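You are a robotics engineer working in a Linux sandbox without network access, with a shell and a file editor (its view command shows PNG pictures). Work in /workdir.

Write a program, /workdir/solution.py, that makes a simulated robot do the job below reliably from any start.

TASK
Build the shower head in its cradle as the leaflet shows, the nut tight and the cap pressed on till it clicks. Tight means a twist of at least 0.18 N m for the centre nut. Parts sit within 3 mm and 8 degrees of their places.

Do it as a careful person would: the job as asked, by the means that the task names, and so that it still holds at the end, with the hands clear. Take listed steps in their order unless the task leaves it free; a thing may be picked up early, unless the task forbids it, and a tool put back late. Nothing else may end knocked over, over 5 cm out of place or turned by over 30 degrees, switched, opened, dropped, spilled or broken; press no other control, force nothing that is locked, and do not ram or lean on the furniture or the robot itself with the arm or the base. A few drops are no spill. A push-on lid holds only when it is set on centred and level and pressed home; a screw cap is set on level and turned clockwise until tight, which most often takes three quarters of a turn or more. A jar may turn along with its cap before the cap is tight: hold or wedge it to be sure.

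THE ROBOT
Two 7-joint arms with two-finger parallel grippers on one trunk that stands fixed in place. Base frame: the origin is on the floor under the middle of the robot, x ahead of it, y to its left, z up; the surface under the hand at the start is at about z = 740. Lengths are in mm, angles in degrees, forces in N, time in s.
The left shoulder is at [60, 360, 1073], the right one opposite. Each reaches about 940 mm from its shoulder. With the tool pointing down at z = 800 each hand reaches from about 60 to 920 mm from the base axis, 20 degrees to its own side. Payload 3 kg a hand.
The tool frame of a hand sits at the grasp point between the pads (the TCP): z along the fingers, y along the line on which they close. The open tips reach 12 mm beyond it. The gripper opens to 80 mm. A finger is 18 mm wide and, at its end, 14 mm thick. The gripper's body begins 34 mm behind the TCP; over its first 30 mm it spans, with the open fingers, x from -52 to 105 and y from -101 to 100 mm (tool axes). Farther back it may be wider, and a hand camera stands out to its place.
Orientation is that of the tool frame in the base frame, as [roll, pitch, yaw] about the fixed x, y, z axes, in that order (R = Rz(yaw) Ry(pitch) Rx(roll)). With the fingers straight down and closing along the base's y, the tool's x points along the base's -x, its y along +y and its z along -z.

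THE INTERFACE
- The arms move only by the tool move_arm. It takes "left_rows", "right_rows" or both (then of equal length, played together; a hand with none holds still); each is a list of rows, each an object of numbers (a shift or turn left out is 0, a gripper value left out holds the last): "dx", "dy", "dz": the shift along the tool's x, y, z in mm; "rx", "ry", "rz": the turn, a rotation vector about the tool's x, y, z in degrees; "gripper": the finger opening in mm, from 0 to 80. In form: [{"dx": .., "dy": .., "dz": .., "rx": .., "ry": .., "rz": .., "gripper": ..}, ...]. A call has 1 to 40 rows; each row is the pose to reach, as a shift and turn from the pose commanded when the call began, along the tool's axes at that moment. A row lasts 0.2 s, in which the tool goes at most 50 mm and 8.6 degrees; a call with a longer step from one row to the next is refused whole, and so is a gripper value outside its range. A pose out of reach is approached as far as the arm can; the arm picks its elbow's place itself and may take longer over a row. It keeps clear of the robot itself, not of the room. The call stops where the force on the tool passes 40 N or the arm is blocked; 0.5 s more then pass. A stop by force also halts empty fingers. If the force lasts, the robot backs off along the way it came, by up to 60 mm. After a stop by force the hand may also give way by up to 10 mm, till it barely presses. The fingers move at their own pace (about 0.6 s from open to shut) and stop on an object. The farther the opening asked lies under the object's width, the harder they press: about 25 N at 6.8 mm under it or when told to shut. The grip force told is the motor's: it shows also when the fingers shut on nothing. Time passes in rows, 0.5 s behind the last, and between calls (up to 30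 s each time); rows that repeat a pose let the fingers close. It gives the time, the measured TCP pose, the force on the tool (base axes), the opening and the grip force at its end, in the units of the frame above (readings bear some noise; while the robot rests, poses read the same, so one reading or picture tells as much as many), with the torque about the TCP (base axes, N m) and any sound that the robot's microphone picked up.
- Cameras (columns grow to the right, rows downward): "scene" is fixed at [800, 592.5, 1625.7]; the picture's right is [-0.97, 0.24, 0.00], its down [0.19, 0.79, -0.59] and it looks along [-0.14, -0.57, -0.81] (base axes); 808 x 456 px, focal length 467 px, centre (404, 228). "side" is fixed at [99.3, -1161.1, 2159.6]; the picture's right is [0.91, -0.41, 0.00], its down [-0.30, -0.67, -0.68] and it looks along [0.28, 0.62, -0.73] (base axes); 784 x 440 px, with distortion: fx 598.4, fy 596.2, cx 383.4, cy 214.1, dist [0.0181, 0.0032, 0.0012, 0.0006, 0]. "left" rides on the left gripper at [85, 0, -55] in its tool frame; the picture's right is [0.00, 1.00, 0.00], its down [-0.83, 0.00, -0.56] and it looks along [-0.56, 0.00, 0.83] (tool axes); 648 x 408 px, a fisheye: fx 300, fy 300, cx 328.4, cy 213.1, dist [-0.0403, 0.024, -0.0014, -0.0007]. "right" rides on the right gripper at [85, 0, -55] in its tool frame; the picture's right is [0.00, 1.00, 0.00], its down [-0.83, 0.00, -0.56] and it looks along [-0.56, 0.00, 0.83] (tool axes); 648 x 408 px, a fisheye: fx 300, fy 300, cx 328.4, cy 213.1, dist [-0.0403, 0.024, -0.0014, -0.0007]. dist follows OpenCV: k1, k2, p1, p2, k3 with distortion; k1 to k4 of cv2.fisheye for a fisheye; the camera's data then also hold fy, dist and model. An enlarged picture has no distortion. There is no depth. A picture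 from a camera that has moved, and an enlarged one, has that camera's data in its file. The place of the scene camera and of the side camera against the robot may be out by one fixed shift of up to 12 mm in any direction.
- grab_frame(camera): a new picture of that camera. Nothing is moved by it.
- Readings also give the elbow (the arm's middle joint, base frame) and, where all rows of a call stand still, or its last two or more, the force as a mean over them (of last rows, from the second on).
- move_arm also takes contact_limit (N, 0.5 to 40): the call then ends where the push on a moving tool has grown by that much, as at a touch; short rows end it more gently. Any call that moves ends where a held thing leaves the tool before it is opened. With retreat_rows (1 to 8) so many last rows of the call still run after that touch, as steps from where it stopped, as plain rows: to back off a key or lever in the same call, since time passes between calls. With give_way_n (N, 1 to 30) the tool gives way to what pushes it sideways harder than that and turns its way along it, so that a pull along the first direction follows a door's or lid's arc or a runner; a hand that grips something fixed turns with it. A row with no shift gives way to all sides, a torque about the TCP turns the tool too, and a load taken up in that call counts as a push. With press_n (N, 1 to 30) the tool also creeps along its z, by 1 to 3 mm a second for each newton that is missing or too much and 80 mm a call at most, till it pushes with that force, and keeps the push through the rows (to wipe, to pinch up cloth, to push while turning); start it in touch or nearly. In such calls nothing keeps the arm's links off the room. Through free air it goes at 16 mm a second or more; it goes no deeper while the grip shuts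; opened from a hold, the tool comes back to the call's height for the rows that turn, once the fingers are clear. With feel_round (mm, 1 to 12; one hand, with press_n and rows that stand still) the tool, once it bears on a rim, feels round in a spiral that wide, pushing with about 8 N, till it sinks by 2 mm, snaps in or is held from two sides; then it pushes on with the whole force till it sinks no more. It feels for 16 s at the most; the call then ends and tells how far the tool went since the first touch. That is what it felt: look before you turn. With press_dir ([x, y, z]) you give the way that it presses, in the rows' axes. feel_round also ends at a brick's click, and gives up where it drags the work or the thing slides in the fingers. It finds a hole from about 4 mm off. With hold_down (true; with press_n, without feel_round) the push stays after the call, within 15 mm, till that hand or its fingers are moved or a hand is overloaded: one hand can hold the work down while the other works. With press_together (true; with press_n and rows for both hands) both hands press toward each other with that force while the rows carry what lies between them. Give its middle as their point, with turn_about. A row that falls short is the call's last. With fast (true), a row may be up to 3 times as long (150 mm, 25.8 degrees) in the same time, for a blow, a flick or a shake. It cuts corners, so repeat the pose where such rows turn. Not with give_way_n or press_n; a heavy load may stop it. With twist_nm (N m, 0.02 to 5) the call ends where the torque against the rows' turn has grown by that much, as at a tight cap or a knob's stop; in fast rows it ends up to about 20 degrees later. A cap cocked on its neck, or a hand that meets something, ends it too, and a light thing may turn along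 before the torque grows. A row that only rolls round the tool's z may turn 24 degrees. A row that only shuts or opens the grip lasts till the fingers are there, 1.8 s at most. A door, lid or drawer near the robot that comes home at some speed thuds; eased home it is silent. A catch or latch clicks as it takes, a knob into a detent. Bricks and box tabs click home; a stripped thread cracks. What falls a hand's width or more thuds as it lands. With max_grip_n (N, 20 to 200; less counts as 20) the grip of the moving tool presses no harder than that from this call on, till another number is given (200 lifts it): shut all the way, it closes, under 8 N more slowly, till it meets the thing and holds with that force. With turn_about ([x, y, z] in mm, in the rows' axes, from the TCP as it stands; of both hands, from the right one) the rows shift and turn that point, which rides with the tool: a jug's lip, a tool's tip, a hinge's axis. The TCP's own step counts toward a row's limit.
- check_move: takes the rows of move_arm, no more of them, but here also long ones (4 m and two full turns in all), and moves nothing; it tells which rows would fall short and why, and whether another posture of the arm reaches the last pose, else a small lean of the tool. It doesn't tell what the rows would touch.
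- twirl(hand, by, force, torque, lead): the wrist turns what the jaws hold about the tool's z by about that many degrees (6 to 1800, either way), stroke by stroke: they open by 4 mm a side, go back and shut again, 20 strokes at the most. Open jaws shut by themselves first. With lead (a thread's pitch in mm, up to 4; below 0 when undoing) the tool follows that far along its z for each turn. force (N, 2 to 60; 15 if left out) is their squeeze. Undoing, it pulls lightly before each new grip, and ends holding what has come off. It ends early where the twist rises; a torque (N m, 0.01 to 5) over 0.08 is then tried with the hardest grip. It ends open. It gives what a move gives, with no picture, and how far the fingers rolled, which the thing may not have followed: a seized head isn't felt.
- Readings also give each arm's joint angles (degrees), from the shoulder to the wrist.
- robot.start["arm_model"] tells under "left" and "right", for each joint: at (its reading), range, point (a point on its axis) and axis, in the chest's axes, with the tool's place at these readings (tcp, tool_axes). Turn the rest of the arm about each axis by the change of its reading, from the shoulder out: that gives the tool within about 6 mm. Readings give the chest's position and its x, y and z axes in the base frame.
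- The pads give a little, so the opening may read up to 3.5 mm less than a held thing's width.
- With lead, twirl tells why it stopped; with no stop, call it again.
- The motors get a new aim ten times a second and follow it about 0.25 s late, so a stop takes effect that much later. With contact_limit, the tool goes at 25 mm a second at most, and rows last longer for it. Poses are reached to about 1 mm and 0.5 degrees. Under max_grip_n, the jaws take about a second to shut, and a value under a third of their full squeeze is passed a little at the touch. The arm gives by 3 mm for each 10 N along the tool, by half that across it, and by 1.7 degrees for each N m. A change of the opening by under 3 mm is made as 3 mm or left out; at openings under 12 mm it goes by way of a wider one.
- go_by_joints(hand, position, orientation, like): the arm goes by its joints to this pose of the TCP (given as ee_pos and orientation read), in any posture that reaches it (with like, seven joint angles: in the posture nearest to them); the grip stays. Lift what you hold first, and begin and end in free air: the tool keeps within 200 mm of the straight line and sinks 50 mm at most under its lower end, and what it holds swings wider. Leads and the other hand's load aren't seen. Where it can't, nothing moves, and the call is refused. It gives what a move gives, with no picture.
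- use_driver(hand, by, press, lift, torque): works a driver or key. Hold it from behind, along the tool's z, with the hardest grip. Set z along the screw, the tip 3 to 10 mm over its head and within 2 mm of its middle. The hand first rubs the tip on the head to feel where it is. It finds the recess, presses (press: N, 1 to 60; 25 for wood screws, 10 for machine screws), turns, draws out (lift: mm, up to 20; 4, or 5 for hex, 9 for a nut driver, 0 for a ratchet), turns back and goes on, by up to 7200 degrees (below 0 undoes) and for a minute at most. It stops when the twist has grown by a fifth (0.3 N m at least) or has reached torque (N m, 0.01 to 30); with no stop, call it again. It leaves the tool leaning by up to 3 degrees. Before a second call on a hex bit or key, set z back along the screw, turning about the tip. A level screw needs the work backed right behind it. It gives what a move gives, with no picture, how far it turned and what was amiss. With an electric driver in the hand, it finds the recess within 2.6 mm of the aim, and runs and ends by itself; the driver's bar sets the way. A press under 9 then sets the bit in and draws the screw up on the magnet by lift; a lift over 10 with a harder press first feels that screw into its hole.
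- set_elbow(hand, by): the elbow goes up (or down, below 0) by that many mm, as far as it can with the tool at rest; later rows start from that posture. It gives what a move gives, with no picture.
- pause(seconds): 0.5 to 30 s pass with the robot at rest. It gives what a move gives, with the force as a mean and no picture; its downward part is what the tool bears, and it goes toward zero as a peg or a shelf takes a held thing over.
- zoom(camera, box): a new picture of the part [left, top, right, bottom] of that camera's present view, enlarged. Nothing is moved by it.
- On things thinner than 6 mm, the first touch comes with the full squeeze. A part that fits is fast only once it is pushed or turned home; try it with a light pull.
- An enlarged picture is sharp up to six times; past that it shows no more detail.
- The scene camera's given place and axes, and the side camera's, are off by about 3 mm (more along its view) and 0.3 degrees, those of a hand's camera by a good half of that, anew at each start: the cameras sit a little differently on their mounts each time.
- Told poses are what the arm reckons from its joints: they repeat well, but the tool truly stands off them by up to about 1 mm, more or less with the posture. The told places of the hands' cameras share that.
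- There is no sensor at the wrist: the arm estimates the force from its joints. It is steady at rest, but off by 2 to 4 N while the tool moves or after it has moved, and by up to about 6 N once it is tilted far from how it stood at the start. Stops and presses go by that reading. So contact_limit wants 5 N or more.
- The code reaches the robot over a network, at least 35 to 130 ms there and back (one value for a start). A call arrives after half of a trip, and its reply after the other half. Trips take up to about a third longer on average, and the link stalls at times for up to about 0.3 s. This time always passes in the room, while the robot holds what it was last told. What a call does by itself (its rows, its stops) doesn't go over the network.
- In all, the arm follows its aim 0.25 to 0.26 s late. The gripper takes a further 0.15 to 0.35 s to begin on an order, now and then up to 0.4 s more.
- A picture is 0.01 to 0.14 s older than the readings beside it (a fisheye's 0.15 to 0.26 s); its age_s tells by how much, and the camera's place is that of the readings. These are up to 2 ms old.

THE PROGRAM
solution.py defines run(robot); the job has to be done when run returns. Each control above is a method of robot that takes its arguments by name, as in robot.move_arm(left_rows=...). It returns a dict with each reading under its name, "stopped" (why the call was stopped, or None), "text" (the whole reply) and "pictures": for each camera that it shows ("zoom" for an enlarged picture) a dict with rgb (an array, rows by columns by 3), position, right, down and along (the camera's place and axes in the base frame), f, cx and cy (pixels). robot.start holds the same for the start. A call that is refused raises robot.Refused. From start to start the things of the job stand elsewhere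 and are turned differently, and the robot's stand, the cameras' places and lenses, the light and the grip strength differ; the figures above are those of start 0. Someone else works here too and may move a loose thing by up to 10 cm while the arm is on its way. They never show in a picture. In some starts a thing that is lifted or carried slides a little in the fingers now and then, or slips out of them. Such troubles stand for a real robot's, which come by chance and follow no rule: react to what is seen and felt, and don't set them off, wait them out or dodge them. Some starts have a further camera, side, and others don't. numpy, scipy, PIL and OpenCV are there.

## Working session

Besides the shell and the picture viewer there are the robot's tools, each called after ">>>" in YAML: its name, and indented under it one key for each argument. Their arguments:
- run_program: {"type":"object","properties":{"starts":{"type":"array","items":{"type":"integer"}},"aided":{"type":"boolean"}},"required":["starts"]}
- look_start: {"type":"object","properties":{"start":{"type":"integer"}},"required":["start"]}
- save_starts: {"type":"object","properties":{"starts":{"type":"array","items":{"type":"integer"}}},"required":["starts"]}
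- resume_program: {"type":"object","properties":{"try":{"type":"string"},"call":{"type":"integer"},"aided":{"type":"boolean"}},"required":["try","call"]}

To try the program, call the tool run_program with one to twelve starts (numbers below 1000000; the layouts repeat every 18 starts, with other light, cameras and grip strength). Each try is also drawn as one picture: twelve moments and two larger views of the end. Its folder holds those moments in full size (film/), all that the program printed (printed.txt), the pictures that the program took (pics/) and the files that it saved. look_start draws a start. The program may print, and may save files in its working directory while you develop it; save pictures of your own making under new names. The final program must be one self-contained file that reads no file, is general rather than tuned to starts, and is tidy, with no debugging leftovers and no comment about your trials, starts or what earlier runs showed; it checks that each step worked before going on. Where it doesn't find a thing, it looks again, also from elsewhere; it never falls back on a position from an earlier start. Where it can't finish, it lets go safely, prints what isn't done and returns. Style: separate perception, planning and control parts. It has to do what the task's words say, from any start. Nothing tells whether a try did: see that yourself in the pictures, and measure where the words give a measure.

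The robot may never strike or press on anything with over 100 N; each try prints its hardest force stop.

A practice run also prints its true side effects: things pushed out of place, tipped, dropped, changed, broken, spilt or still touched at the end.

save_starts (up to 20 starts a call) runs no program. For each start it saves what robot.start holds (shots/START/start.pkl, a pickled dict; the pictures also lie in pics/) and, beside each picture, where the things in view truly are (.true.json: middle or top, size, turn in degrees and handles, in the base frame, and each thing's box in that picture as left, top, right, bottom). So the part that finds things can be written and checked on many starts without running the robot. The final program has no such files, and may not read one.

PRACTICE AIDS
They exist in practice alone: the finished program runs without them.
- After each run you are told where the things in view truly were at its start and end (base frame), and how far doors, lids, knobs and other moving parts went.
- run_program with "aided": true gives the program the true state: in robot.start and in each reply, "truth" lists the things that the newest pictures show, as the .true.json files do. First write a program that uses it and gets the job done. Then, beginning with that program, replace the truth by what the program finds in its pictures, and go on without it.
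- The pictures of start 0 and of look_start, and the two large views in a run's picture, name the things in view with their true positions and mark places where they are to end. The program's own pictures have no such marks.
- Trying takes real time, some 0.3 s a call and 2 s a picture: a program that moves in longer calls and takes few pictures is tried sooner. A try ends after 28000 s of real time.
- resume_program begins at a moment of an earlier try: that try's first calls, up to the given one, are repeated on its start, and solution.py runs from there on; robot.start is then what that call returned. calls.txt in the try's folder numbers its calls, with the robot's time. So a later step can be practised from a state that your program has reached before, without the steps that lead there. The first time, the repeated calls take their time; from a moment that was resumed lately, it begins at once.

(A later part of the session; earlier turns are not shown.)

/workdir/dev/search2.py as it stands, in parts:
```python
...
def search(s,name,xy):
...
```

```bash
cd /workdir; cat dev/src/10_base.py dev/src/20_models.py dev/src/50_plan.py
```

```text
"""Assemble a shower head in its cradle with a two-armed robot.

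Sections: geometry, part models, perception, planning, control, the job.
Lengths are in mm, angles in degrees, forces in N.  A pose is a 4 x 4 matrix;
the frame of a part lies in the middle of its underside, z along its axis.
"""
import contextlib
import functools
import itertools
import math
import re
from dataclasses import dataclass, field

import cv2
import numpy as np
from scipy import ndimage
from scipy.optimize import least_squares
from scipy.spatial.transform import Rotation


# ------------------------------------------------------------------ geometry

UP = np.array([0.0, 0.0, 1.0])
AREA_CORNER, AREA_SIZE = np.array([220, -720]), np.array([940, 1440])    # what the maps cover


def pose(position=(0, 0, 0), rotation=None):
    matrix = np.eye(4)
    matrix[:3, 3] = position
    if rotation is not None:
        matrix[:3, :3] = rotation
    return matrix


def turn(vector):
    """Rotation matrix of a rotation vector."""
    return Rotation.from_rotvec(np.array(vector, float), degrees=True).as_matrix()


def turn_vector(rotation):
    return Rotation.from_matrix(rotation).as_rotvec(degrees=True)


def inverse(frame):
    return pose(-frame[:3, :3].T @ frame[:3, 3], frame[:3, :3].T)


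def apply(frame, points):
    return np.asarray(points, float) @ frame[:3, :3].T + frame[:3, 3]


def apply_each(frames, points):
    frames = np.reshape(frames, (-1, 4, 4))
    return points @ frames[:, :3, :3].transpose(0, 2, 1) + frames[:, None, :3, 3]


def batches(frames, points):
    """The frames in lots that are small enough to hold the points of all at once."""
    return np.array_split(frames, len(frames) * len(points) // 150_000 + 1)


def shifted(frame, shift):
    return pose(shift) @ frame


def raised(frame, height):
    return shifted(frame, UP * height)


def upright(position, yaw=0.0):
    return pose(position, turn(UP * yaw))


def turned(frame, angle):
    """A pose turned about its own z."""
    return frame @ upright((0, 0, 0), angle)


def wrap(angle, period=360.0):
    return (angle + period / 2) % period - period / 2


def unit(vectors):
    return vectors / np.linalg.norm(vectors, axis=-1, keepdims=True)


def heading(vectors):
    return np.degrees(np.arctan2(vectors[..., 1], vectors[..., 0]))


def direction(angle):
    return np.array([math.cos(math.radians(angle)), math.sin(math.radians(angle)), 0.0])


def yaw_of(frame):
    return heading(frame[:3, 0])


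def tilt_of(frame):
    return math.degrees(math.acos(np.clip(frame[2, 2], -1, 1)))


def apart(a, b):
    """Horizontal distance between the origins of two poses."""
    return float(np.linalg.norm(a[:2, 3] - b[:2, 3]))


def pointing(yaw, lean=0.0):
    """Tool rotation with the fingers down, the hand camera facing `yaw`,
    and the fingers swung toward `yaw` by `lean`."""
    return turn(UP * yaw) @ turn([0, -lean, 0]) @ np.diag([-1.0, 1.0, -1.0])


# --------------------------------------------------------------- part models

POD_CIRCLE = 46.0       # radius on which the six sockets and holes lie
FLOOR, LEDGE, RIM, SHOULDER, POST_TOP = 49.0, 61.0, 75.0, 94.8, 106.0   # heights in the housing
CARRIER_PLATE = 3.8     # thickness of the carrier under its sockets
TABLE_GUESS = 740.0     # until the cameras have measured it
REST_HEIGHT = 10        # the wooden rests
LEAFLET_SLOPE, LEAFLET_HEIGHT = 2.0, 275.0


@dataclass(eq=False)
class Model:
    """A part as a body of revolution; all figures are (radius, height)."""
    name: str
    tint: str
    profile: list                               # outline of the solid
    edges: list                                 # circles that show as edges
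    walls: list = field(default_factory=list)   # (radius, low, high) silhouettes
    sixfold: list = field(default_factory=list)  # circles round each socket or hole
    sockets: tuple = None                       # six raised rings
    grip: tuple = None                          # gripped wall's radius, finger tips' height
    grip_low: float = 1.2                       # lowest height that leaning tips may have
    by_wall: bool = False                       # a ring that is pinched by its wall
    countersunk: bool = False                   # a ring whose underside differs only by that
    hull: list = None                           # outline round blades that one sees through

    CELL = 0.2

    def __post_init__(self):
        corners = np.array(self.profile, float)
        self.radius, self.height = corners.max(axis=0)
        self.bore = corners[:, 0].min()
        self.large = self.radius > 50
        self._core = cv2.erode(self._section(self.profile), np.ones((5, 5), np.uint8)).astype(bool)
        solid = self._section(self.hull or self.profile)
        self._tops = np.where(solid.any(axis=0),
                              (len(solid) - 1 - solid[::-1].argmax(axis=0)) * self.CELL, -np.inf)

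    def _section(self, corners):
        cells = np.round(np.array(corners) / self.CELL).astype(np.int32)
        return cv2.fillPoly(np.zeros(cells.max(axis=0)[::-1] + 3, np.uint8), [cells], 1)

    @property
    def width(self):
        """What lies between the fingers."""
        return self.radius - self.bore if self.by_wall else 2 * self.grip[0]

    def encloses(self, points):
        """Which points of the part's frame lie well inside it."""
        column = (np.hypot(points[..., 0], points[..., 1]) / self.CELL).astype(int)
        row = np.floor(points[..., 2] / self.CELL).astype(int)
        rows, columns = self._core.shape
        return (row >= 0) & self._core[np.clip(row, 0, rows - 1), np.minimum(column, columns - 1)]

    def top(self, radius):
        """Height of the upper surface at these radii; minus infinity beside the part."""
        return self._tops[np.minimum((radius / self.CELL).astype(int), len(self._tops) - 1)]

    def surface(self):
        """Points all over the part."""
        corners = np.array(self.hull or self.profile, float)
        stations = [station for start, end in zip(corners, np.roll(corners, 1, axis=0))
                    for station in np.linspace(start, end, math.ceil(abs(end - start)[0] / 9) + 1, endpoint=False)]
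        return np.array([radius * direction(angle) + height * UP for radius, height in stations
                         for angle in np.linspace(0, 360, math.ceil(0.7 * radius), endpoint=False)])

    def outline(self, eye):
        """Points and tangents of the edges, for an eye given in the part's frame."""
        circles = [(np.zeros(3), *edge) for edge in self.edges]
        circles += [(POD_CIRCLE * direction(angle), *edge)
                    for edge in self.sixfold for angle in range(0, 360, 60)]
        points, tangents = [], []
        for centre, radius, height in circles:
            count = int(np.clip(2.5 * radius, 20, 110)) if centre.any() else int(np.clip(4 * radius, 40, 110))
            angles = np.arange(count) * (2 * np.pi / count)
            out = np.stack([np.cos(angles), np.sin(angles), 0 * angles], axis=1)
            points.append(centre + radius * out + height * UP)
            tangents.append(np.cross(UP, out))
        distance = np.hypot(eye[0], eye[1])
        for radius, low, high in self.walls:
            if distance > 2 * radius:
                heights = np.arange(low + 0.7, high - 0.5, max(0.8, (high - low) / 24))
                for side in (-1, 1):
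                    angle = heading(eye) + side * math.degrees(math.acos(radius / distance))
                    points.append(radius * direction(angle) + np.outer(heights, UP))
                    tangents.append(np.tile(UP, (len(heights), 1)))
        return np.concatenate(points), np.concatenate(tangents)


def ring(inner, outer, height):
    return [(inner, 0), (outer, 0), (outer, height), (inner, height)]


def plain_ring(name, tint, inner, outer, height, tips, **more):
    """A ring whose bore is countersunk from below."""
    return Model(name, tint, [(inner + 1, 0), *ring(inner, outer, height)[1:], (inner, 1)],
                 edges=[(inner, height), (outer, height - 0.45), (outer, 0.35), (inner, 1), (inner + 1, 0)],
                 grip=(outer, tips), countersunk=True, **more)


def pod(name, tint):
    return Model(name, tint, [(0, 0), (14, 0), (14, 10), (11.8, 10), (11.8, 18), (10, 20), (0, 20)],
                 edges=[(13.9, 0.4), (13.9, 10), (11.7, 18), (9.9, 20)],
                 walls=[(13.9, 0, 10), (11.7, 11, 18)], grip=(11.8, 11.5), grip_low=11.0)


HOUSING = Model(
    "housing", "pale",
    [(0, 0), (82, 0), (82, 5), (66, 5), (66, 45), (78, 45), (78, RIM), (74.4, RIM), (74.4, LEDGE),
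     (65.9, LEDGE), (65.9, FLOOR), (6, FLOOR), (6, SHOULDER), (4.8, SHOULDER), (4.8, 103.5),
     (4, POST_TOP), (0, POST_TOP)],
    edges=[(77.95, RIM - 0.35), (74.4, RIM), (65.9, LEDGE), (4, POST_TOP)],
    walls=[(6, FLOOR + 4, SHOULDER - 1)])
STRAINER = plain_ring("strainer", "pale", 6.5, 17, 9, tips=2.5)
LIMITER = plain_ring("flow limiter", "green", 6.5, 12.5, 8.5, tips=2.0, walls=[(12.5, 0, 8)])
SEAL = Model("seal", "dark", ring(66.4, 73.1, 5.6),
             edges=[(66.4, 5.6), (73.1, 5.1), (66.4, 0.2), (73.1, 0.4)], grip=(69.75, 1.6), by_wall=True)
CARRIER = Model(
    "pod carrier", "pale",
    [(6.7, 0), (73.5, 0), (73.5, CARRIER_PLATE), (12, CARRIER_PLATE), (12, 14), (11, 15), (6.7, 15)],
    edges=[(73.5, 3.1), (73.5, 0.3), (6.7, 15), (12, 13.9)],
    sixfold=[(4.9, 3.7), (14.6, 7.9), (16.5, 7.4)], sockets=(16.5, 8.0), grip=(12, 9.0), grip_low=5.0)
RAIN_POD, MIST_POD = pod("rain pod", "blue"), pod("mist pod", "orange")
TURBINE = Model("turbine", "red", [(12.5, 0), (24, 0), (24, 1.2), (16.5, 1.2), (16.5, 9.3), (12.5, 9.3)],
                edges=[(12.5, 9.3), (16.5, 8.9), (24, 0.4), (12.5, 0)], grip=(24, 2.5),
                hull=ring(12.5, 24, 9.3))
FACE = Model(
    "spray face", "pale",
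    [(74.5, 0), (78, 0), (78, 10), (19, 10), (19, 18.5), (18, 19.7), (6.7, 19.7), (6.7, 7), (74.5, 7)],
    edges=[(78, 8.8), (77.3, 10), (6.7, 19.7), (19, 18.5), (18, 19.7)],
    sixfold=[(12.6, 10)], grip=(19, 11.5), grip_low=11.2)
NUT = plain_ring("centre nut", "brass", 5.4, 15, 12, tips=2.0)
CAP = Model("trim cap", "dark", [(15.3, 0), (19, 0), (19, 14), (16.9, 16), (0, 16), (0, 13), (15.3, 13)],
            edges=[(19, 14), (16.9, 16), (18.7, 0.3), (15.5, 0)], walls=[(18.7, 0, 10)], grip=(19, 4.0))


@dataclass(eq=False)
class Step:
    """One step of the leaflet."""
    model: Model
    seat: float             # height of the part's place
    guide: float            # height from which it has to be centred
    drop: float = 0.0       # how far over its place the fingers may let it go
    proud: float = 0.0      # how far over its place it rests until it is screwed or pressed on
    socket: float = None    # bearing of its socket on the carrier

    @property
    def poise(self):
        """The height from which the part is lowered."""
        return max(POST_TOP + 7, self.guide + 13)


CARRIER_SEAT = LEDGE + SEAL.height
DECK = CARRIER_SEAT + CARRIER_PLATE
STEPS = [
    Step(STRAINER, FLOOR, SHOULDER, drop=16),
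    Step(LIMITER, FLOOR + STRAINER.height, SHOULDER, drop=9),
    Step(SEAL, LEDGE, RIM, drop=14),
    Step(CARRIER, CARRIER_SEAT, SHOULDER, drop=5),
    *[Step(RAIN_POD, DECK, DECK + 4.2, drop=1.5, socket=angle) for angle in (60, 180, 300)],
    *[Step(MIST_POD, DECK, DECK + 4.2, drop=1.5, socket=angle) for angle in (0, 120, 240)],
    Step(TURBINE, DECK, CARRIER_SEAT + CARRIER.height, drop=10),
    Step(FACE, RIM, SHOULDER - 7, drop=6),
    Step(NUT, SHOULDER, POST_TOP, proud=9.2),
    Step(CAP, SHOULDER, SHOULDER + NUT.height, proud=2),
]
THREAD_PITCH = 1.5


@dataclass(eq=False)
class Thing:
    model: Model
    pose: np.ndarray

    @property
    def middle(self):
        return apply(self.pose, UP * self.model.height / 2)

    @property
    def tipped(self):
        """Whether it lies on its side or on its head."""
        return tilt_of(self.pose) > 45 and not self.model.large

    def is_astray(self, table):
        """Whether it lies otherwise than on the table or its rest, the right way up."""
        return tilt_of(self.pose) > 20 or self.pose[2, 3] > table + 28

    def surface(self):
        return apply(self.pose, self.model.surface)

    def encloses(self, points):
        return self.model.encloses(apply(inverse(self.pose), points))

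    def top(self, places):
        """Height of the upper surface over horizontal places."""
        offsets = places - self.middle[:2]
        if self.tipped:
            return np.where(np.linalg.norm(offsets, axis=-1) < self.model.radius, self.surface()[:, 2].max(), -np.inf)
        slope = offsets @ self.pose[:2, 2] / self.pose[2, 2]
        heights = self.model.top(np.linalg.norm(offsets, axis=-1))
        if self.model.sockets:
            radius, height = self.model.sockets
            for angle in range(0, 360, 60):
                centre = apply(self.pose, POD_CIRCLE * direction(angle))[:2]
                heights[np.linalg.norm(places - centre, axis=-1) < radius] = height
        return self.pose[2, 3] - slope + heights


@dataclass
class Gripper:
    """Fingers and palm at a tool pose, as far as they hide things from the camera."""
    pose: np.ndarray
    opening: float

    def encloses(self, points):
        x, y, z = np.moveaxis(apply(inverse(self.pose), points), -1, 0)
        out = np.abs(y) - self.opening / 2
        finger = (np.abs(x) < 11) & (z < 13) & (out > -1.2) & (out < np.clip(10 - z, 15.5, 29))
        return finger | ((np.abs(x) < 33) & (z < -33))


# ------------------------------------------------------------------ planning

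class Arm:
    """What an arm reaches, and how its wrist gets from one pose to another.

    Where a method takes `tools`, that is one tool pose or an array of them.
    """
    FOLD, STRETCH = 235.0, 710.0    # usable distances from shoulder to wrist
    UPPER_ARM, FOREARM, HAND, WRIST_OFFSET = 326.6, 392.8, 207.0, 88.0
    ELBOW_SKEW = 12.1               # between the forearm's axis and the line from the wrist to the elbow
    FOREARM_RADIUS = 62.0
    ROLL_RANGE = 150.0              # usable roll of the last joint to either side of its middle
    STROKE = 128.0                  # the part of it that is used for screwing

    def __init__(self, shoulder):
        self.shoulder = shoulder
        self.side = np.sign(shoulder[1])

    def neutral_yaw(self, points):
        """The tool's yaw with the last joint in the middle of its range."""
        return heading(points - self.shoulder) - 45.0 * self.side

    def yaw(self, tools):
        """The way the camera faces, counted so that the last joint never wraps."""
        return self.neutral_yaw(tools[..., :3, 3]) + self.roll(tools)

    def roll(self, tools):
        """How far the last joint is from the middle of its range."""
        across, along = tools[..., :3, 0], tools[..., :3, 2]
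        facing = along * across[..., 2:] / (along[..., 2:] - 1) - across
        return wrap(heading(facing) - self.neutral_yaw(tools[..., :3, 3]))

    def wrist(self, tools):
        """The middle of the wrist and the axis of its hinge."""
        axis = tools[..., :3, 2]
        end = tools[..., :3, 3] - self.HAND * axis
        hinge = unit(np.cross(axis, end - self.shoulder))
        return end - self.WRIST_OFFSET * np.cross(hinge, axis), hinge

    def stretch(self, tools):
        return np.linalg.norm(self.wrist(tools)[0] - self.shoulder, axis=-1)

    def strain(self, tools):
        """A cost for poses with the wrist nearly straight or bent back, where it may flip over and lock."""
        way, span = unit(self.wrist(tools)[0] - self.shoulder), self.stretch(tools)[..., None]
        cos = (self.FOREARM ** 2 + span ** 2 - self.UPPER_ARM ** 2) / (2 * self.FOREARM * span)
        dip = np.arccos(np.clip(cos, -1, 1)) + math.radians(self.ELBOW_SKEW)
        under = np.cos(dip) * np.cross(way, unit(np.cross(way, UP))) - np.sin(dip) * way
        bend = np.degrees(np.arcsin(np.clip(np.sum(under * tools[..., :3, 2], axis=-1), -1, 1)))
        return 0.01 * np.maximum(15 - bend, 0) ** 2

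    def reaches(self, tools):
        """Whether the arm reaches these poses and can rise from them."""
        spans = self.wrist(tools)[0] - self.shoulder
        return ((np.abs(self.roll(tools)) < self.ROLL_RANGE) & (np.linalg.norm(spans, axis=-1) < self.STRETCH)
                & (np.linalg.norm(spans[..., :2], axis=-1) > self.FOLD))

    def drawn_in(self, tools):
        """These poses, each moved toward the shoulder as far as it lies out of reach."""
        excess = np.maximum(self.stretch(tools) - self.STRETCH + 5, 0)
        inward = unit((self.shoulder - tools[:, :3, 3]) * [1, 1, 0])
        return np.array([shifted(tool, shift) for tool, shift in zip(tools, excess[:, None] * inward)])

    def forearm(self, tools):
        """Points along the middle of the wrist and the forearm, which bulges to the left (first axis)."""
        wrist, hinge = self.wrist(tools)
        back = unit(self.shoulder - wrist)
        return np.array([wrist + length * back - left * hinge
                         for left, reach in ((0, 300), (35, 150), (70, 120)) for length in range(0, reach, 30)])

    def line(self, start, end, shift, angle):
        """Poses on the straight way, at most `shift` mm and `angle` degrees apart."""
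        spin = self.yaw(end) - self.yaw(start)
        swing = turn_vector(turn(-spin * UP) @ end[:3, :3] @ start[:3, :3].T)
        way = end[:3, 3] - start[:3, 3]
        count = max(1, math.ceil(max(np.linalg.norm(way) / shift,
                                     np.linalg.norm(swing + spin * UP) / angle * 1.03)))
        return [pose(start[:3, 3] + share * way,
                     turn(share * spin * UP) @ turn(share * swing) @ start[:3, :3])
                for share in np.arange(1, count + 1) / count]
```

```bash
cd /workdir; cp solution.py dev/old/solution_064.py; cp -r dev/src dev/old/src_064; df -h /workdir | tail -1
```

```text
/dev/vda        252G   19G   64G  23% /
```

>>> run_program:
  starts: [295580,767361,62968,186827,135348,440377]

```text
start 295580: the program ran to its end; ended at 1546 s after 807 calls; force stops 0; side effects: none; picture: runs/064_start295580/film.png
truly, at the start (base frame, mm): white strainer middle [446.0, 105.0, 744.0], turned -146.0 degrees; flow limiter middle [474.0, -266.0, 744.0], turned 49.0 degrees; rubber seal middle [585.0, 245.0, 753.0], turned -90.0 degrees; pod carrier middle [629.0, 434.0, 747.0], turned -12.0 degrees; rain pod middle [623.0, -63.0, 750.0], turned 2.0 degrees; mist pod middle [380.0, -64.0, 750.0], turned -56.0 degrees; rain pod middle [517.0, -16.0, 750.0], turned -180.0 degrees; mist pod middle [799.0, 35.0, 750.0], turned 22.0 degrees; rain pod middle [536.0, -92.0, 750.0], turned 87.0 degrees; mist pod middle [732.0, -62.0, 750.0], turned -167.0 degrees; pulse turbine middle [802.0, -60.0, 745.0], turned 177.0 degrees; spray face middle [677.0, -332.0, 750.0], turned 154.0 degrees; centre nut middle [532.0, 30.0, 746.0], turned 10.0 degrees; trim cap middle [760.0, 339.0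, 748.0], turned 2.0 degrees; shower housing middle [650.0, 50.0, 796.0], turned -90.0 degrees
truly, at the end (base frame, mm): white strainer middle [651.0, 51.0, 793.0], turned -141.0 degrees; flow limiter middle [651.0, 50.0, 802.0], turned 76.0 degrees; pod carrier middle [651.0, 50.0, 814.0], turned -30.0 degrees; rain pod middle [675.0, 11.0, 821.0], turned 48.0 degrees; mist pod middle [697.0, 51.0, 821.0], turned -61.0 degrees; rain pod middle [606.0, 50.0, 821.0], turned -159.0 degrees; mist pod middle [629.0, 11.0, 821.0], turned 91.0 degrees; rain pod middle [674.0, 90.0, 821.0], turned 97.0 degrees; mist pod middle [628.0, 90.0, 821.0], turned 170.0 degrees; pulse turbine middle [651.0, 51.0, 816.0], turned -87.0 degrees; spray face middle [651.0, 51.0, 825.0], turned 150.0 degrees; centre nut middle [651.0, 50.0, 841.0], turned 97.0 degrees; trim cap middle [651.0, 50.0, 844.0], turned -23.0 degrees
Trying again: the flow limiter slipped out of the right hand.
Trying again: the flow limiter isn't where it was seen.
Trying again: the seal slipped out of the left hand.
Trying again: the mist pod slipped out of the right hand.
The shower head is built.

start 767361: the program ran to its end; ended at 1241 s after 673 calls; force stops 0; side effects: none; picture: runs/064_start767361/film.png
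truly, at the start (base frame, mm): white strainer middle [819.0, -40.0, 744.0], turned -58.0 degrees; flow limiter middle [615.0, -166.0, 744.0], turned 70.0 degrees; rubber seal middle [585.0, 195.0, 753.0], turned -90.0 degrees; pod carrier middle [765.0, 195.0, 757.0], turned -90.0 degrees; rain pod middle [462.0, -309.0, 750.0], turned 161.0 degrees; mist pod middle [517.0, -429.0, 750.0], turned 17.0 degrees; rain pod middle [538.0, -127.0, 750.0], turned -49.0 degrees; mist pod middle [595.0, -408.0, 750.0], turned 124.0 degrees; rain pod middle [459.0, -190.0, 750.0], turned -110.0 degrees; mist pod middle [833.0, -386.0, 750.0], turned -84.0 degrees; pulse turbine middle [601.0, -255.0, 745.0], turned -149.0 degrees; spray face middle [676.0, -229.0, 760.0], turned -109.0 degrees; centre nut middle [760.0, 334.0, 746.0], turned -166.0 degrees; trim cap middle [689.0, 332.0, 748.0], turned 27.0 degrees; shower housing middle [650.0, 0.0, 796.0], turned -90.0 degrees
truly, at the end (base frame, mm): white strainer middle [650.0, 0.0, 793.0], turned -89.0 degrees; flow limiter middle [649.0, 0.0, 802.0], turned 98.0 degrees; rubber seal middle [649.0, 1.0, 804.0], turned -74.0 degrees; pod carrier middle [649.0, 0.0, 814.0], turned -91.0 degrees; rain pod middle [673.0, 39.0, 821.0], turned -178.0 degrees; mist pod middle [627.0, 39.0, 821.0], turned 63.0 degrees; rain pod middle [671.0, -40.0, 821.0], turned -51.0 degrees; mist pod middle [695.0, -1.0, 821.0], turned 145.0 degrees; rain pod middle [603.0, 0.0, 821.0], turned -92.0 degrees; mist pod middle [625.0, -40.0, 821.0], turned -60.0 degrees; pulse turbine middle [649.0, 0.0, 816.0], turned -145.0 degrees; spray face middle [649.0, 0.0, 825.0], turned -151.0 degrees; centre nut middle [649.0, 0.0, 841.0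], turned -79.0 degrees; trim cap middle [649.0, 0.0, 843.0], turned 0.0 degrees
Trying again: the fingers didn't close on the strainer.
Trying again: the mist pod slipped out of the right hand.
The shower head is built.

start 62968: the program ran to its end; ended at 1034 s after 568 calls; force stops 0; side effects: none; picture: runs/064_start62968/film.png
truly, at the start (base frame, mm): white strainer middle [482.0, -38.0, 744.0], turned 130.0 degrees; flow limiter middle [490.0, -136.0, 744.0], turned 71.0 degrees; rubber seal middle [585.0, 95.0, 753.0], turned -90.0 degrees; pod carrier middle [765.0, 95.0, 757.0], turned -90.0 degrees; rain pod middle [812.0, -67.0, 750.0], turned -172.0 degrees; mist pod middle [409.0, -145.0, 750.0], turned 60.0 degrees; rain pod middle [543.0, -336.0, 750.0], turned -9.0 degrees; mist pod middle [668.0, -344.0, 750.0], turned 104.0 degrees; rain pod middle [596.0, -295.0, 750.0], turned -92.0 degrees; mist pod middle [569.0, -474.0, 750.0], turned -162.0 degrees; pulse turbine middle [742.0, -482.0, 745.0], turned -177.0 degrees; spray face middle [820.0, -436.0, 755.0], turned -154.0 degrees; centre nut middle [628.0, 327.0, 746.0], turned 142.0 degrees; trim cap middle [760.0, -13.0, 748.0], turned -2.0 degrees; shower housing middle [650.0, -100.0, 796.0], turned -90.0 degrees
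truly, at the end (base frame, mm): flow limiter middle [650.0, -100.0, 802.0], turned 79.0 degrees; rubber seal middle [649.0, -100.0, 804.0], turned -79.0 degrees; pod carrier middle [650.0, -101.0, 814.0], turned -91.0 degrees; rain pod middle [673.0, -140.0, 821.0], turned 96.0 degrees; mist pod middle [627.0, -140.0, 821.0], turned 51.0 degrees; rain pod middle [673.0, -61.0, 821.0], turned 14.0 degrees; mist pod middle [627.0, -60.0, 821.0], turned 123.0 degrees; rain pod middle [605.0, -100.0, 821.0], turned -76.0 degrees; mist pod middle [696.0, -101.0, 821.0], turned -124.0 degrees; pulse turbine middle [650.0, -101.0, 816.0], turned -158.0 degrees; spray face middle [650.0, -100.0, 825.0], turned -151.0 degrees; centre nut middle [650.0, -100.0, 841.0], turned -139.0 degrees; trim cap middle [650.0, -100.0, 843.0], turned -120.0 degrees
The shower head is built.

start 186827: the program ran to its end; ended at 947 s after 538 calls; force stops 0; side effects: none; picture: runs/064_start186827/film.png
truly, at the start (base frame, mm): white strainer middle [619.0, -380.0, 744.0], turned 51.0 degrees; flow limiter middle [502.0, -338.0, 744.0], turned -59.0 degrees; rubber seal middle [585.0, 195.0, 753.0], turned -90.0 degrees; pod carrier middle [781.0, 185.0, 757.0], turned -70.0 degrees; rain pod middle [580.0, -313.0, 750.0], turned 44.0 degrees; mist pod middle [572.0, -111.0, 750.0], turned -14.0 degrees; rain pod middle [452.0, -139.0, 750.0], turned -26.0 degrees; mist pod middle [428.0, -1.0, 750.0], turned 149.0 degrees; rain pod middle [687.0, -477.0, 750.0], turned 74.0 degrees; mist pod middle [852.0, -37.0, 750.0], turned -38.0 degrees; pulse turbine middle [776.0, -87.0, 745.0], turned -20.0 degrees; spray face middle [829.0, -368.0, 750.0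], turned -18.0 degrees; centre nut middle [770.0, 346.0, 746.0], turned 137.0 degrees; trim cap middle [677.0, 440.0, 748.0], turned -103.0 degrees; shower housing middle [650.0, 0.0, 796.0], turned -90.0 degrees
truly, at the end (base frame, mm): white strainer middle [650.0, -1.0, 793.0], turned 85.0 degrees; flow limiter middle [650.0, 0.0, 802.0], turned -31.0 degrees; rubber seal middle [650.0, 0.0, 804.0], turned -74.0 degrees; pod carrier middle [650.0, -1.0, 814.0], turned -92.0 degrees; rain pod middle [605.0, 0.0, 821.0], turned 66.0 degrees; mist pod middle [628.0, 39.0, 821.0], turned -16.0 degrees; rain pod middle [672.0, -42.0, 821.0], turned -28.0 degrees; mist pod middle [696.0, -3.0, 821.0], turned 125.0 degrees; rain pod middle [674.0, 37.0, 821.0], turned 115.0 degrees; mist pod middle [626.0, -41.0, 821.0], turned -11.0 degrees; pulse turbine middle [650.0, -1.0, 816.0], turned -66.0 degrees; spray face middle [650.0, 0.0, 825.0], turned -32.0 degrees; centre nut middle [651.0, -1.0, 841.0], turned -137.0 degrees; trim cap middle [651.0, -1.0, 843.0], turned -143.0 degrees
The shower head is built.

start 135348: the program ran to its end; ended at 1061 s after 595 calls; force stops 0; side effects: none; picture: runs/064_start135348/film.png
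truly, at the start (base frame, mm): white strainer middle [819.0, -72.0, 744.0], turned -149.0 degrees; flow limiter middle [774.0, -150.0, 744.0], turned -10.0 degrees; rubber seal middle [585.0, 95.0, 753.0], turned -90.0 degrees; pod carrier middle [765.0, 95.0, 757.0], turned -90.0 degrees; rain pod middle [476.0, -309.0, 750.0], turned 81.0 degrees; mist pod middle [545.0, -401.0, 750.0], turned 159.0 degrees; rain pod middle [636.0, -336.0, 750.0], turned 56.0 degrees; mist pod middle [560.0, -532.0, 750.0], turned -45.0 degrees; rain pod middle [602.0, -253.0, 750.0], turned -75.0 degrees; mist pod middle [552.0, -269.0, 750.0], turned 10.0 degrees; pulse turbine middle [932.0, -351.0, 745.0], turned -95.0 degrees; spray face middle [749.0, -473.0, 750.0], turned -92.0 degrees; centre nut middle [516.0, 267.0, 746.0], turned 46.0 degrees; trim cap middle [679.0, 249.0, 748.0], turned -114.0 degrees; shower housing middle [650.0, -100.0, 796.0], turned -90.0 degrees
truly, at the end (base frame, mm): white strainer middle [650.0, -101.0, 793.0], turned -48.0 degrees; rubber seal middle [651.0, -101.0, 804.0], turned -33.0 degrees; pod carrier middle [650.0, -101.0, 814.0], turned -90.0 degrees; rain pod middle [673.0, -62.0, 821.0], turned 99.0 degrees; mist pod middle [627.0, -61.0, 821.0], turned -173.0 degrees; rain pod middle [604.0, -102.0, 821.0], turned 79.0 degrees; mist pod middle [696.0, -101.0, 821.0], turned -1.0 degrees; rain pod middle [673.0, -141.0, 821.0], turned -64.0 degrees; mist pod middle [627.0, -141.0, 821.0], turned 23.0 degrees; pulse turbine middle [650.0, -101.0, 816.0], turned -75.0 degrees; spray face middle [650.0, -101.0, 825.0], turned -90.0 degrees; centre nut middle [650.0, -101.0, 841.0], turned 133.0 degrees; trim cap middle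 [650.0, -101.0, 843.0], turned -145.0 degrees
The shower head is built.

start 440377: the program ran to its end; ended at 987 s after 569 calls; force stops 0; side effects: none; picture: runs/064_start440377/film.png
truly, at the start (base frame, mm): white strainer middle [519.0, -63.0, 744.0], turned 106.0 degrees; flow limiter middle [791.0, -48.0, 744.0], turned -75.0 degrees; rubber seal middle [585.0, 195.0, 753.0], turned -90.0 degrees; pod carrier middle [765.0, 195.0, 757.0], turned -90.0 degrees; rain pod middle [597.0, -330.0, 750.0], turned -120.0 degrees; mist pod middle [637.0, -261.0, 750.0], turned -117.0 degrees; rain pod middle [534.0, -210.0, 750.0], turned 138.0 degrees; mist pod middle [518.0, -459.0, 750.0], turned -165.0 degrees; rain pod middle [442.0, -6.0, 750.0], turned 60.0 degrees; mist pod middle [474.0, -334.0, 750.0], turned 177.0 degrees; pulse turbine middle [389.0, -204.0, 745.0], turned 75.0 degrees; spray face middle [756.0, -471.0, 750.0], turned 63.0 degrees; centre nut middle [569.0, 392.0, 746.0], turned 65.0 degrees; trim cap middle [837.0, 405.0, 748.0], turned 64.0 degrees; shower housing middle [650.0, 0.0, 796.0], turned -90.0 degrees
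truly, at the end (base frame, mm): white strainer middle [650.0, -1.0, 793.0], turned 123.0 degrees; flow limiter middle [650.0, -1.0, 802.0], turned -130.0 degrees; rubber seal middle [649.0, 1.0, 804.0], turned -71.0 degrees; pod carrier middle [650.0, -2.0, 814.0], turned -90.0 degrees; rain pod middle [673.0, 38.0, 821.0], turned -89.0 degrees; mist pod middle [627.0, -41.0, 821.0], turned -84.0 degrees; rain pod middle [604.0, -1.0, 821.0], turned 169.0 degrees; mist pod middle [696.0, -2.0, 821.0], turned -126.0 degrees; rain pod middle [672.0, -41.0, 821.0], turned 43.0 degrees; mist pod middle [627.0, 38.0, 821.0], turned -167.0 degrees; pulse turbine middle [650.0, -1.0, 816.0], turned 62.0 degrees; spray face middle [650.0, 0.0, 825.0], turned 90.0 degrees; centre nut middle [650.0, -1.0, 841.0], turned 146.0 degrees; trim cap middle [650.0, -1.0, 843.0], turned 30.0 degrees
Trying again: the fingers didn't close on the rain pod.
The shower head is built.
```

View /workdir/runs/064_start295580/film.png

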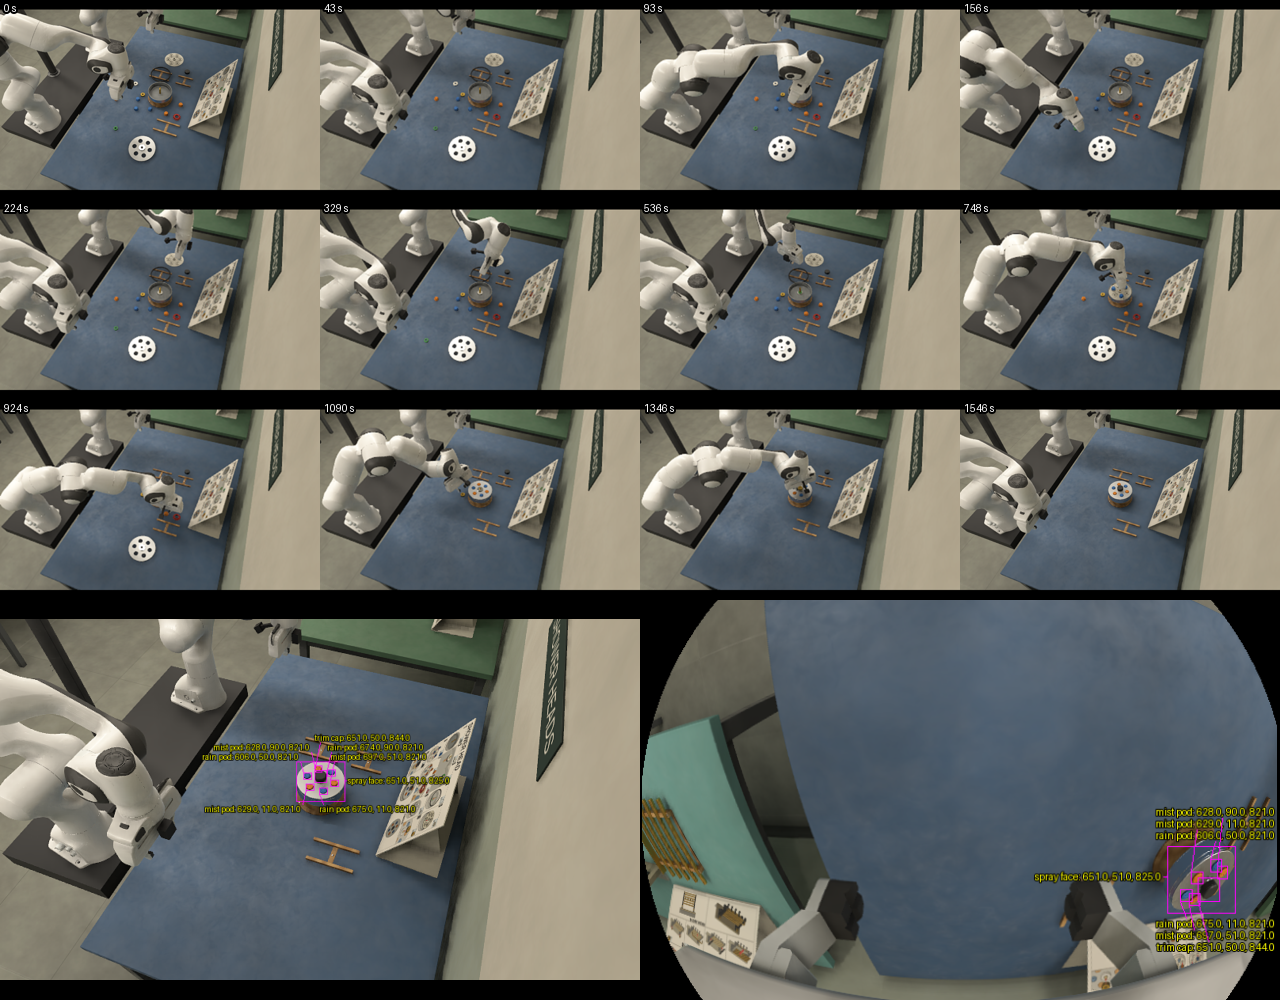

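```bash
cd /workdir; cat dev/sheet2.py; cat /tmp/m.py; for s in 295580 62968 135348; do echo == $s; ls runs/064_start$s; ls runs/064_start$s/pics/*.png | wc -l; done; ls runs/064_start295580/pics/*.png | sed 's#.*/##' | tr '\n' ' ' | cut -c1-3000
```

```text
import sys,glob,os,cv2,json,numpy as np
d,a,b=sys.argv[1],int(sys.argv[2]),int(sys.argv[3]); kind=sys.argv[4] if len(sys.argv)>4 else 'zoom'
fs=sorted([f for f in glob.glob(d+'/pics/*_%s.png'%kind) if a<=int(os.path.basename(f).split('_')[0])<=b],key=lambda f:int(os.path.basename(f).split('_')[0]))
S=160; cols=10
rows=(len(fs)+cols-1)//cols
im=np.zeros((rows*S,cols*S,3),np.uint8)
for i,f in enumerate(fs):
    x=cv2.rotate(cv2.resize(cv2.imread(f),(S,S),interpolation=cv2.INTER_AREA),cv2.ROTATE_180).copy()
    j=json.load(open(f[:-4]+'.json'))
    cv2.putText(x,os.path.basename(f).split('_')[0],(3,14),0,.5,(0,255,255),1)
    cv2.putText(x,'%d %d %d'%tuple(j['position']),(3,S-5),0,.42,(0,255,255),1)
    im[i//cols*S:(i//cols+1)*S,i%cols*S:(i%cols+1)*S]=x
cv2.imwrite('view/sheet.png',im); print(len(fs))
import cv2,numpy as np,sys
fs=sys.argv[1:]
S=400; cols=4; rows=(len(fs)+cols-1)//cols
im=np.zeros((rows*S,cols*S,3),np.uint8)
for i,f in enumerate(fs):
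    x=cv2.imread(f); h,w=x.shape[:2]; s=S/max(h,w)
    x=cv2.rotate(cv2.resize(x,None,fx=s,fy=s,interpolation=cv2.INTER_AREA),cv2.ROTATE_180).copy()
    x=(255*(x/255.)**.75).astype(np.uint8)
    cv2.putText(x,f.split('/')[1][:3]+' '+f.split('/')[-1][:-4],(3,14),0,.5,(0,255,255),1)
    im[i//cols*S:i//cols*S+x.shape[0],i%cols*S:i%cols*S+x.shape[1]]=x[:S,:S]
cv2.imwrite('view/m.png',im)
== 295580
calls.txt
film
film.png
pics
printed.txt
solution.py
219
== 62968
calls.txt
film
film.png
pics
printed.txt
solution.py
119
== 135348
calls.txt
film
film.png
pics
printed.txt
solution.py
131
000_left.png 000_right.png 000_scene.png 000_side.png 005_left.png 009_right.png 013_zoom.png 015_zoom.png 018_zoom.png 020_zoom.png 023_left.png 025_zoom.png 030_zoom.png 033_zoom.png 035_zoom.png 038_zoom.png 040_right.png 043_zoom.png 048_left.png 050_left.png 053_left.png 055_left.png 057_left.png 060_left.png 063_right.png 066_right.png 068_right.png 070_right.png 073_right.png 075_right.png 079_zoom.png 087_zoom.png 089_left.png 102_zoom.png 103_zoom.png 107_zoom.png 119_zoom.png 120_zoom.png 122_zoom.png 123_zoom.png 128_zoom.png 131_zoom.png 133_zoom.png 138_left.png 140_left.png 142_left.png 145_left.png 147_left.png 149_left.png 152_right.png 154_right.png 156_right.png 159_right.png 161_right.png 163_right.png 167_zoom.png 169_zoom.png 171_zoom.png 174_zoom.png 178_zoom.png 179_zoom.png 182_zoom.png 183_zoom.png 186_zoom.png 188_zoom.png 191_zoom.png 194_left.png 196_left.png 198_left.png 200_left.png 203_left.png 205_left.png 208_right.png 210_right.png 212_right.png 214_right.png 216_right.png 218_right.png 222_zoom.png 224_zoom.png 227_zoom.png 229_zoom.png 237_zoom.png 238_right.png 247_zoom.png 248_right.png 257_zoom.png 258_right.png 267_zoom.png 268_zoom.png 272_zoom.png 282_zoom.png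 285_zoom.png 287_left.png 289_left.png 291_left.png 295_left.png 297_left.png 299_left.png 301_left.png 303_left.png 305_left.png 308_right.png 310_right.png 312_right.png 314_right.png 316_right.png 318_right.png 322_zoom.png 329_left.png 330_left.png 341_zoom.png 344_zoom.png 351_left.png 359_zoom.png 363_zoom.png 370_zoom.png 371_right.png 381_zoom.png 382_zoom.png 384_zoom.png 391_zoom.png 392_zoom.png 403_zoom.png 404_zoom.png 407_zoom.png 414_zoom.png 415_left.png 424_zoom.png 425_zoom.png 428_zoom.png 439_zoom.png 440_zoom.png 442_zoom.png 443_zoom.png 446_zoom.png 448_zoom.png 450_zoom.png 453_left.png 455_left.png 458_left.png 460_left.png 462_left.png 464_left.png 467_right.png 469_right.png 471_right.png 473_right.png 475_right.png 477_right.png 480_zoom.png 482_zoom.png 485_zoom.png 489_zoom.png 491_zoom.png 493_zoom.png 496_zoom.png 498_zoom.png 501_zoom.png 503_zoom.png 510_zoom.png 511_zoom.png 522_zoom.png 523_zoom.png 525_zoom.png 533_zoom.png 534_right.png 542_zoom.png 543_zoom.png 546_zoom.png 553_zoom.png 554_left.png 564_zoom.png 565_zoom.png 568_zoom.png 575_zoom.png 576_right.png 585_zoom.png 586_zoom.png 589_zoom.png 596_right.png 607_zoom.png 610_zoom.png 614_zoom.png 621_zoom.png 628_left.png 630_left.png 632_left.png 634_left.png 636_left.png 638_left.png 641_right.png 643_right.png 645_right.png 647_right.png 649_right.png 651_right.png 655_zoom.png 663_zoom.png 664_right.png 676_zoom.png 677_zoom.png 681_zoom.png 690_zoom.png 698_zoom.png 706_zoom.png 715_zoom.png 723_zoom.png 731_zoom.png 737_zoom.png 740_zoom.png 829_zoom.png 831_zoom.png 841_zoom.png 844_zoom.png 851_zoom.png 852_zoom.png 860_zoom.png 861_zoom.png 
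```

```bash
cd /workdir; python3 dev/sheet2.py runs/064_start295580 100 460
```

```text
58
```

View /workdir/view/sheet.png

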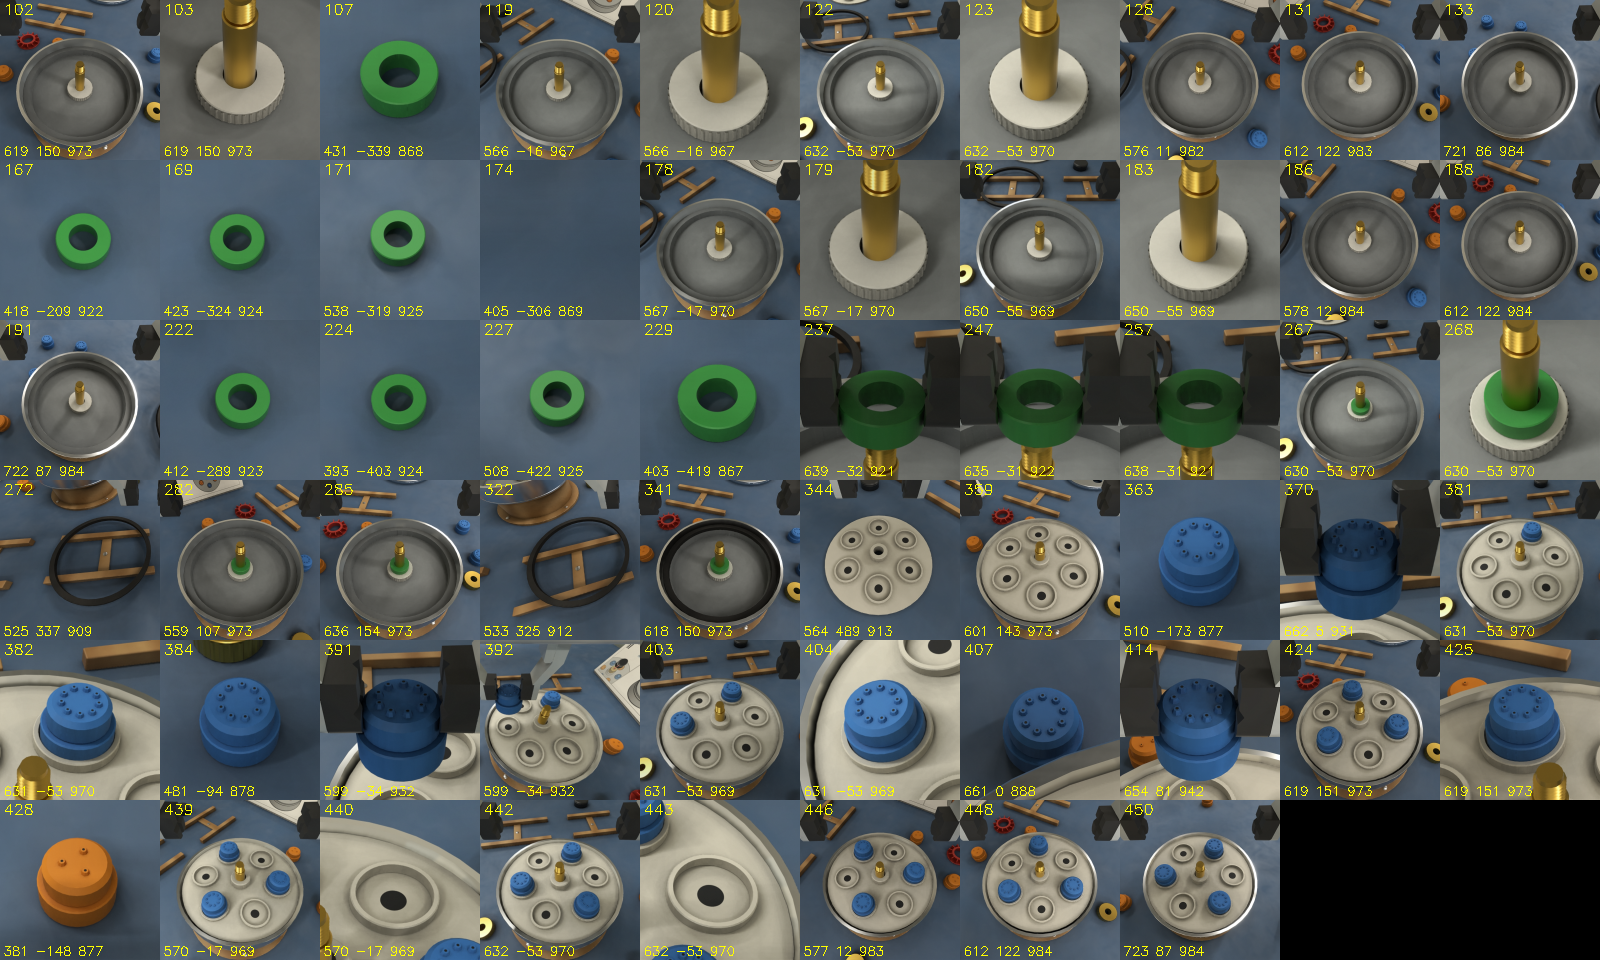

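```bash
cd /workdir; python3 dev/sheet2.py runs/064_start62968 60 200; cp view/sheet.png view/s1.png; python3 dev/sheet2.py runs/064_start135348 60 220; python3 -c "
import cv2,numpy as np
cv2.imwrite('view/sheet.png',np.vstack([cv2.imread('view/s1.png'),cv2.imread('view/sheet.png')]))"
```

```text
17
14
```

View /workdir/view/sheet.png

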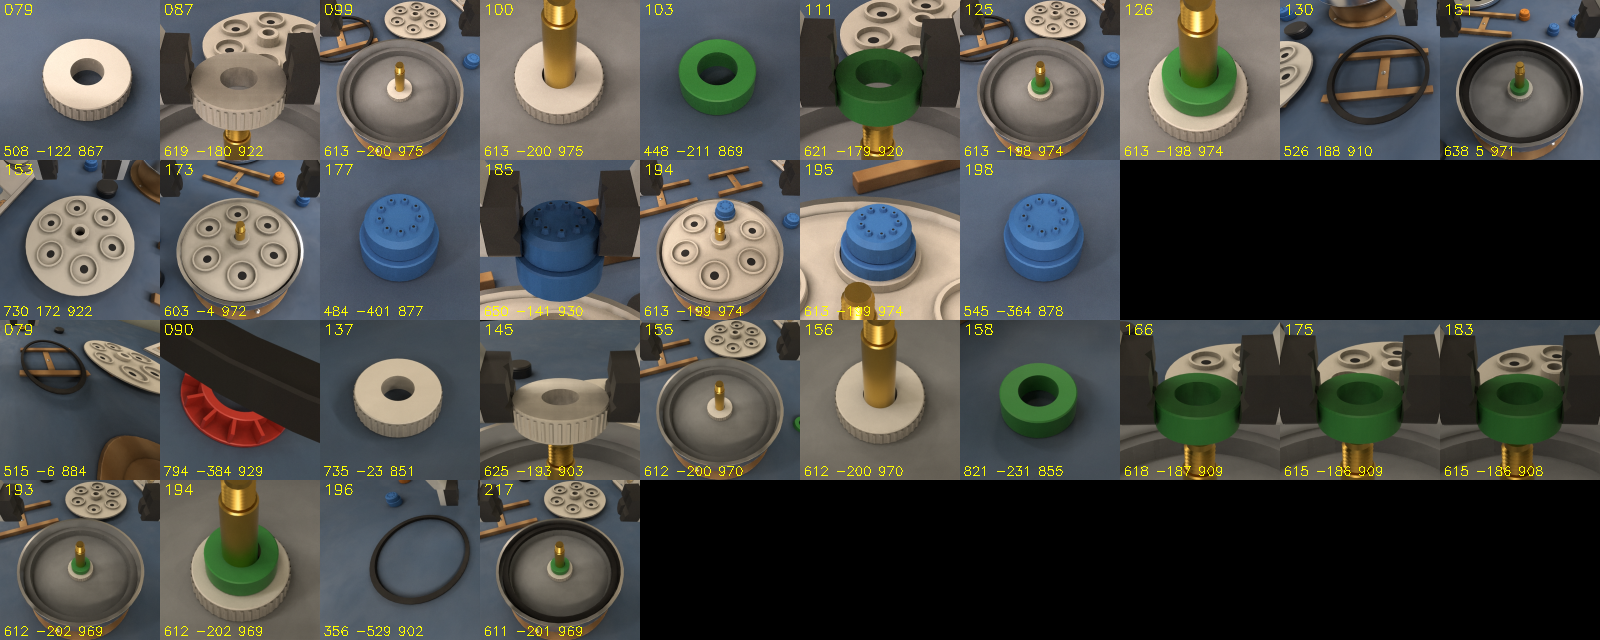

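```bash
cd /workdir; python3 - <<'EOF'
import random,glob,re
used={int(re.search(r'start(\d+)',d).group(1)) for d in glob.glob('runs/*start*')}|{int(d.split('/')[-1]) for d in glob.glob('shots/*') if d.split('/')[-1].isdigit()}
r=random.SystemRandom()
out=[]
while len(out)<6:
    n=r.randrange(1000,1000000)
    if n not in used: out.append(n)
print(out,[n%18 for n in out],[n%18 for n in (295580,767361,62968,186827,135348,440377)])
EOF
cmp solution.py dev/old/solution_064.py && echo same
```

```text
[344897, 870134, 460255, 817642, 780772, 525135] [17, 14, 13, 10, 4, 3] [2, 3, 4, 5, 6, 7]
same
```

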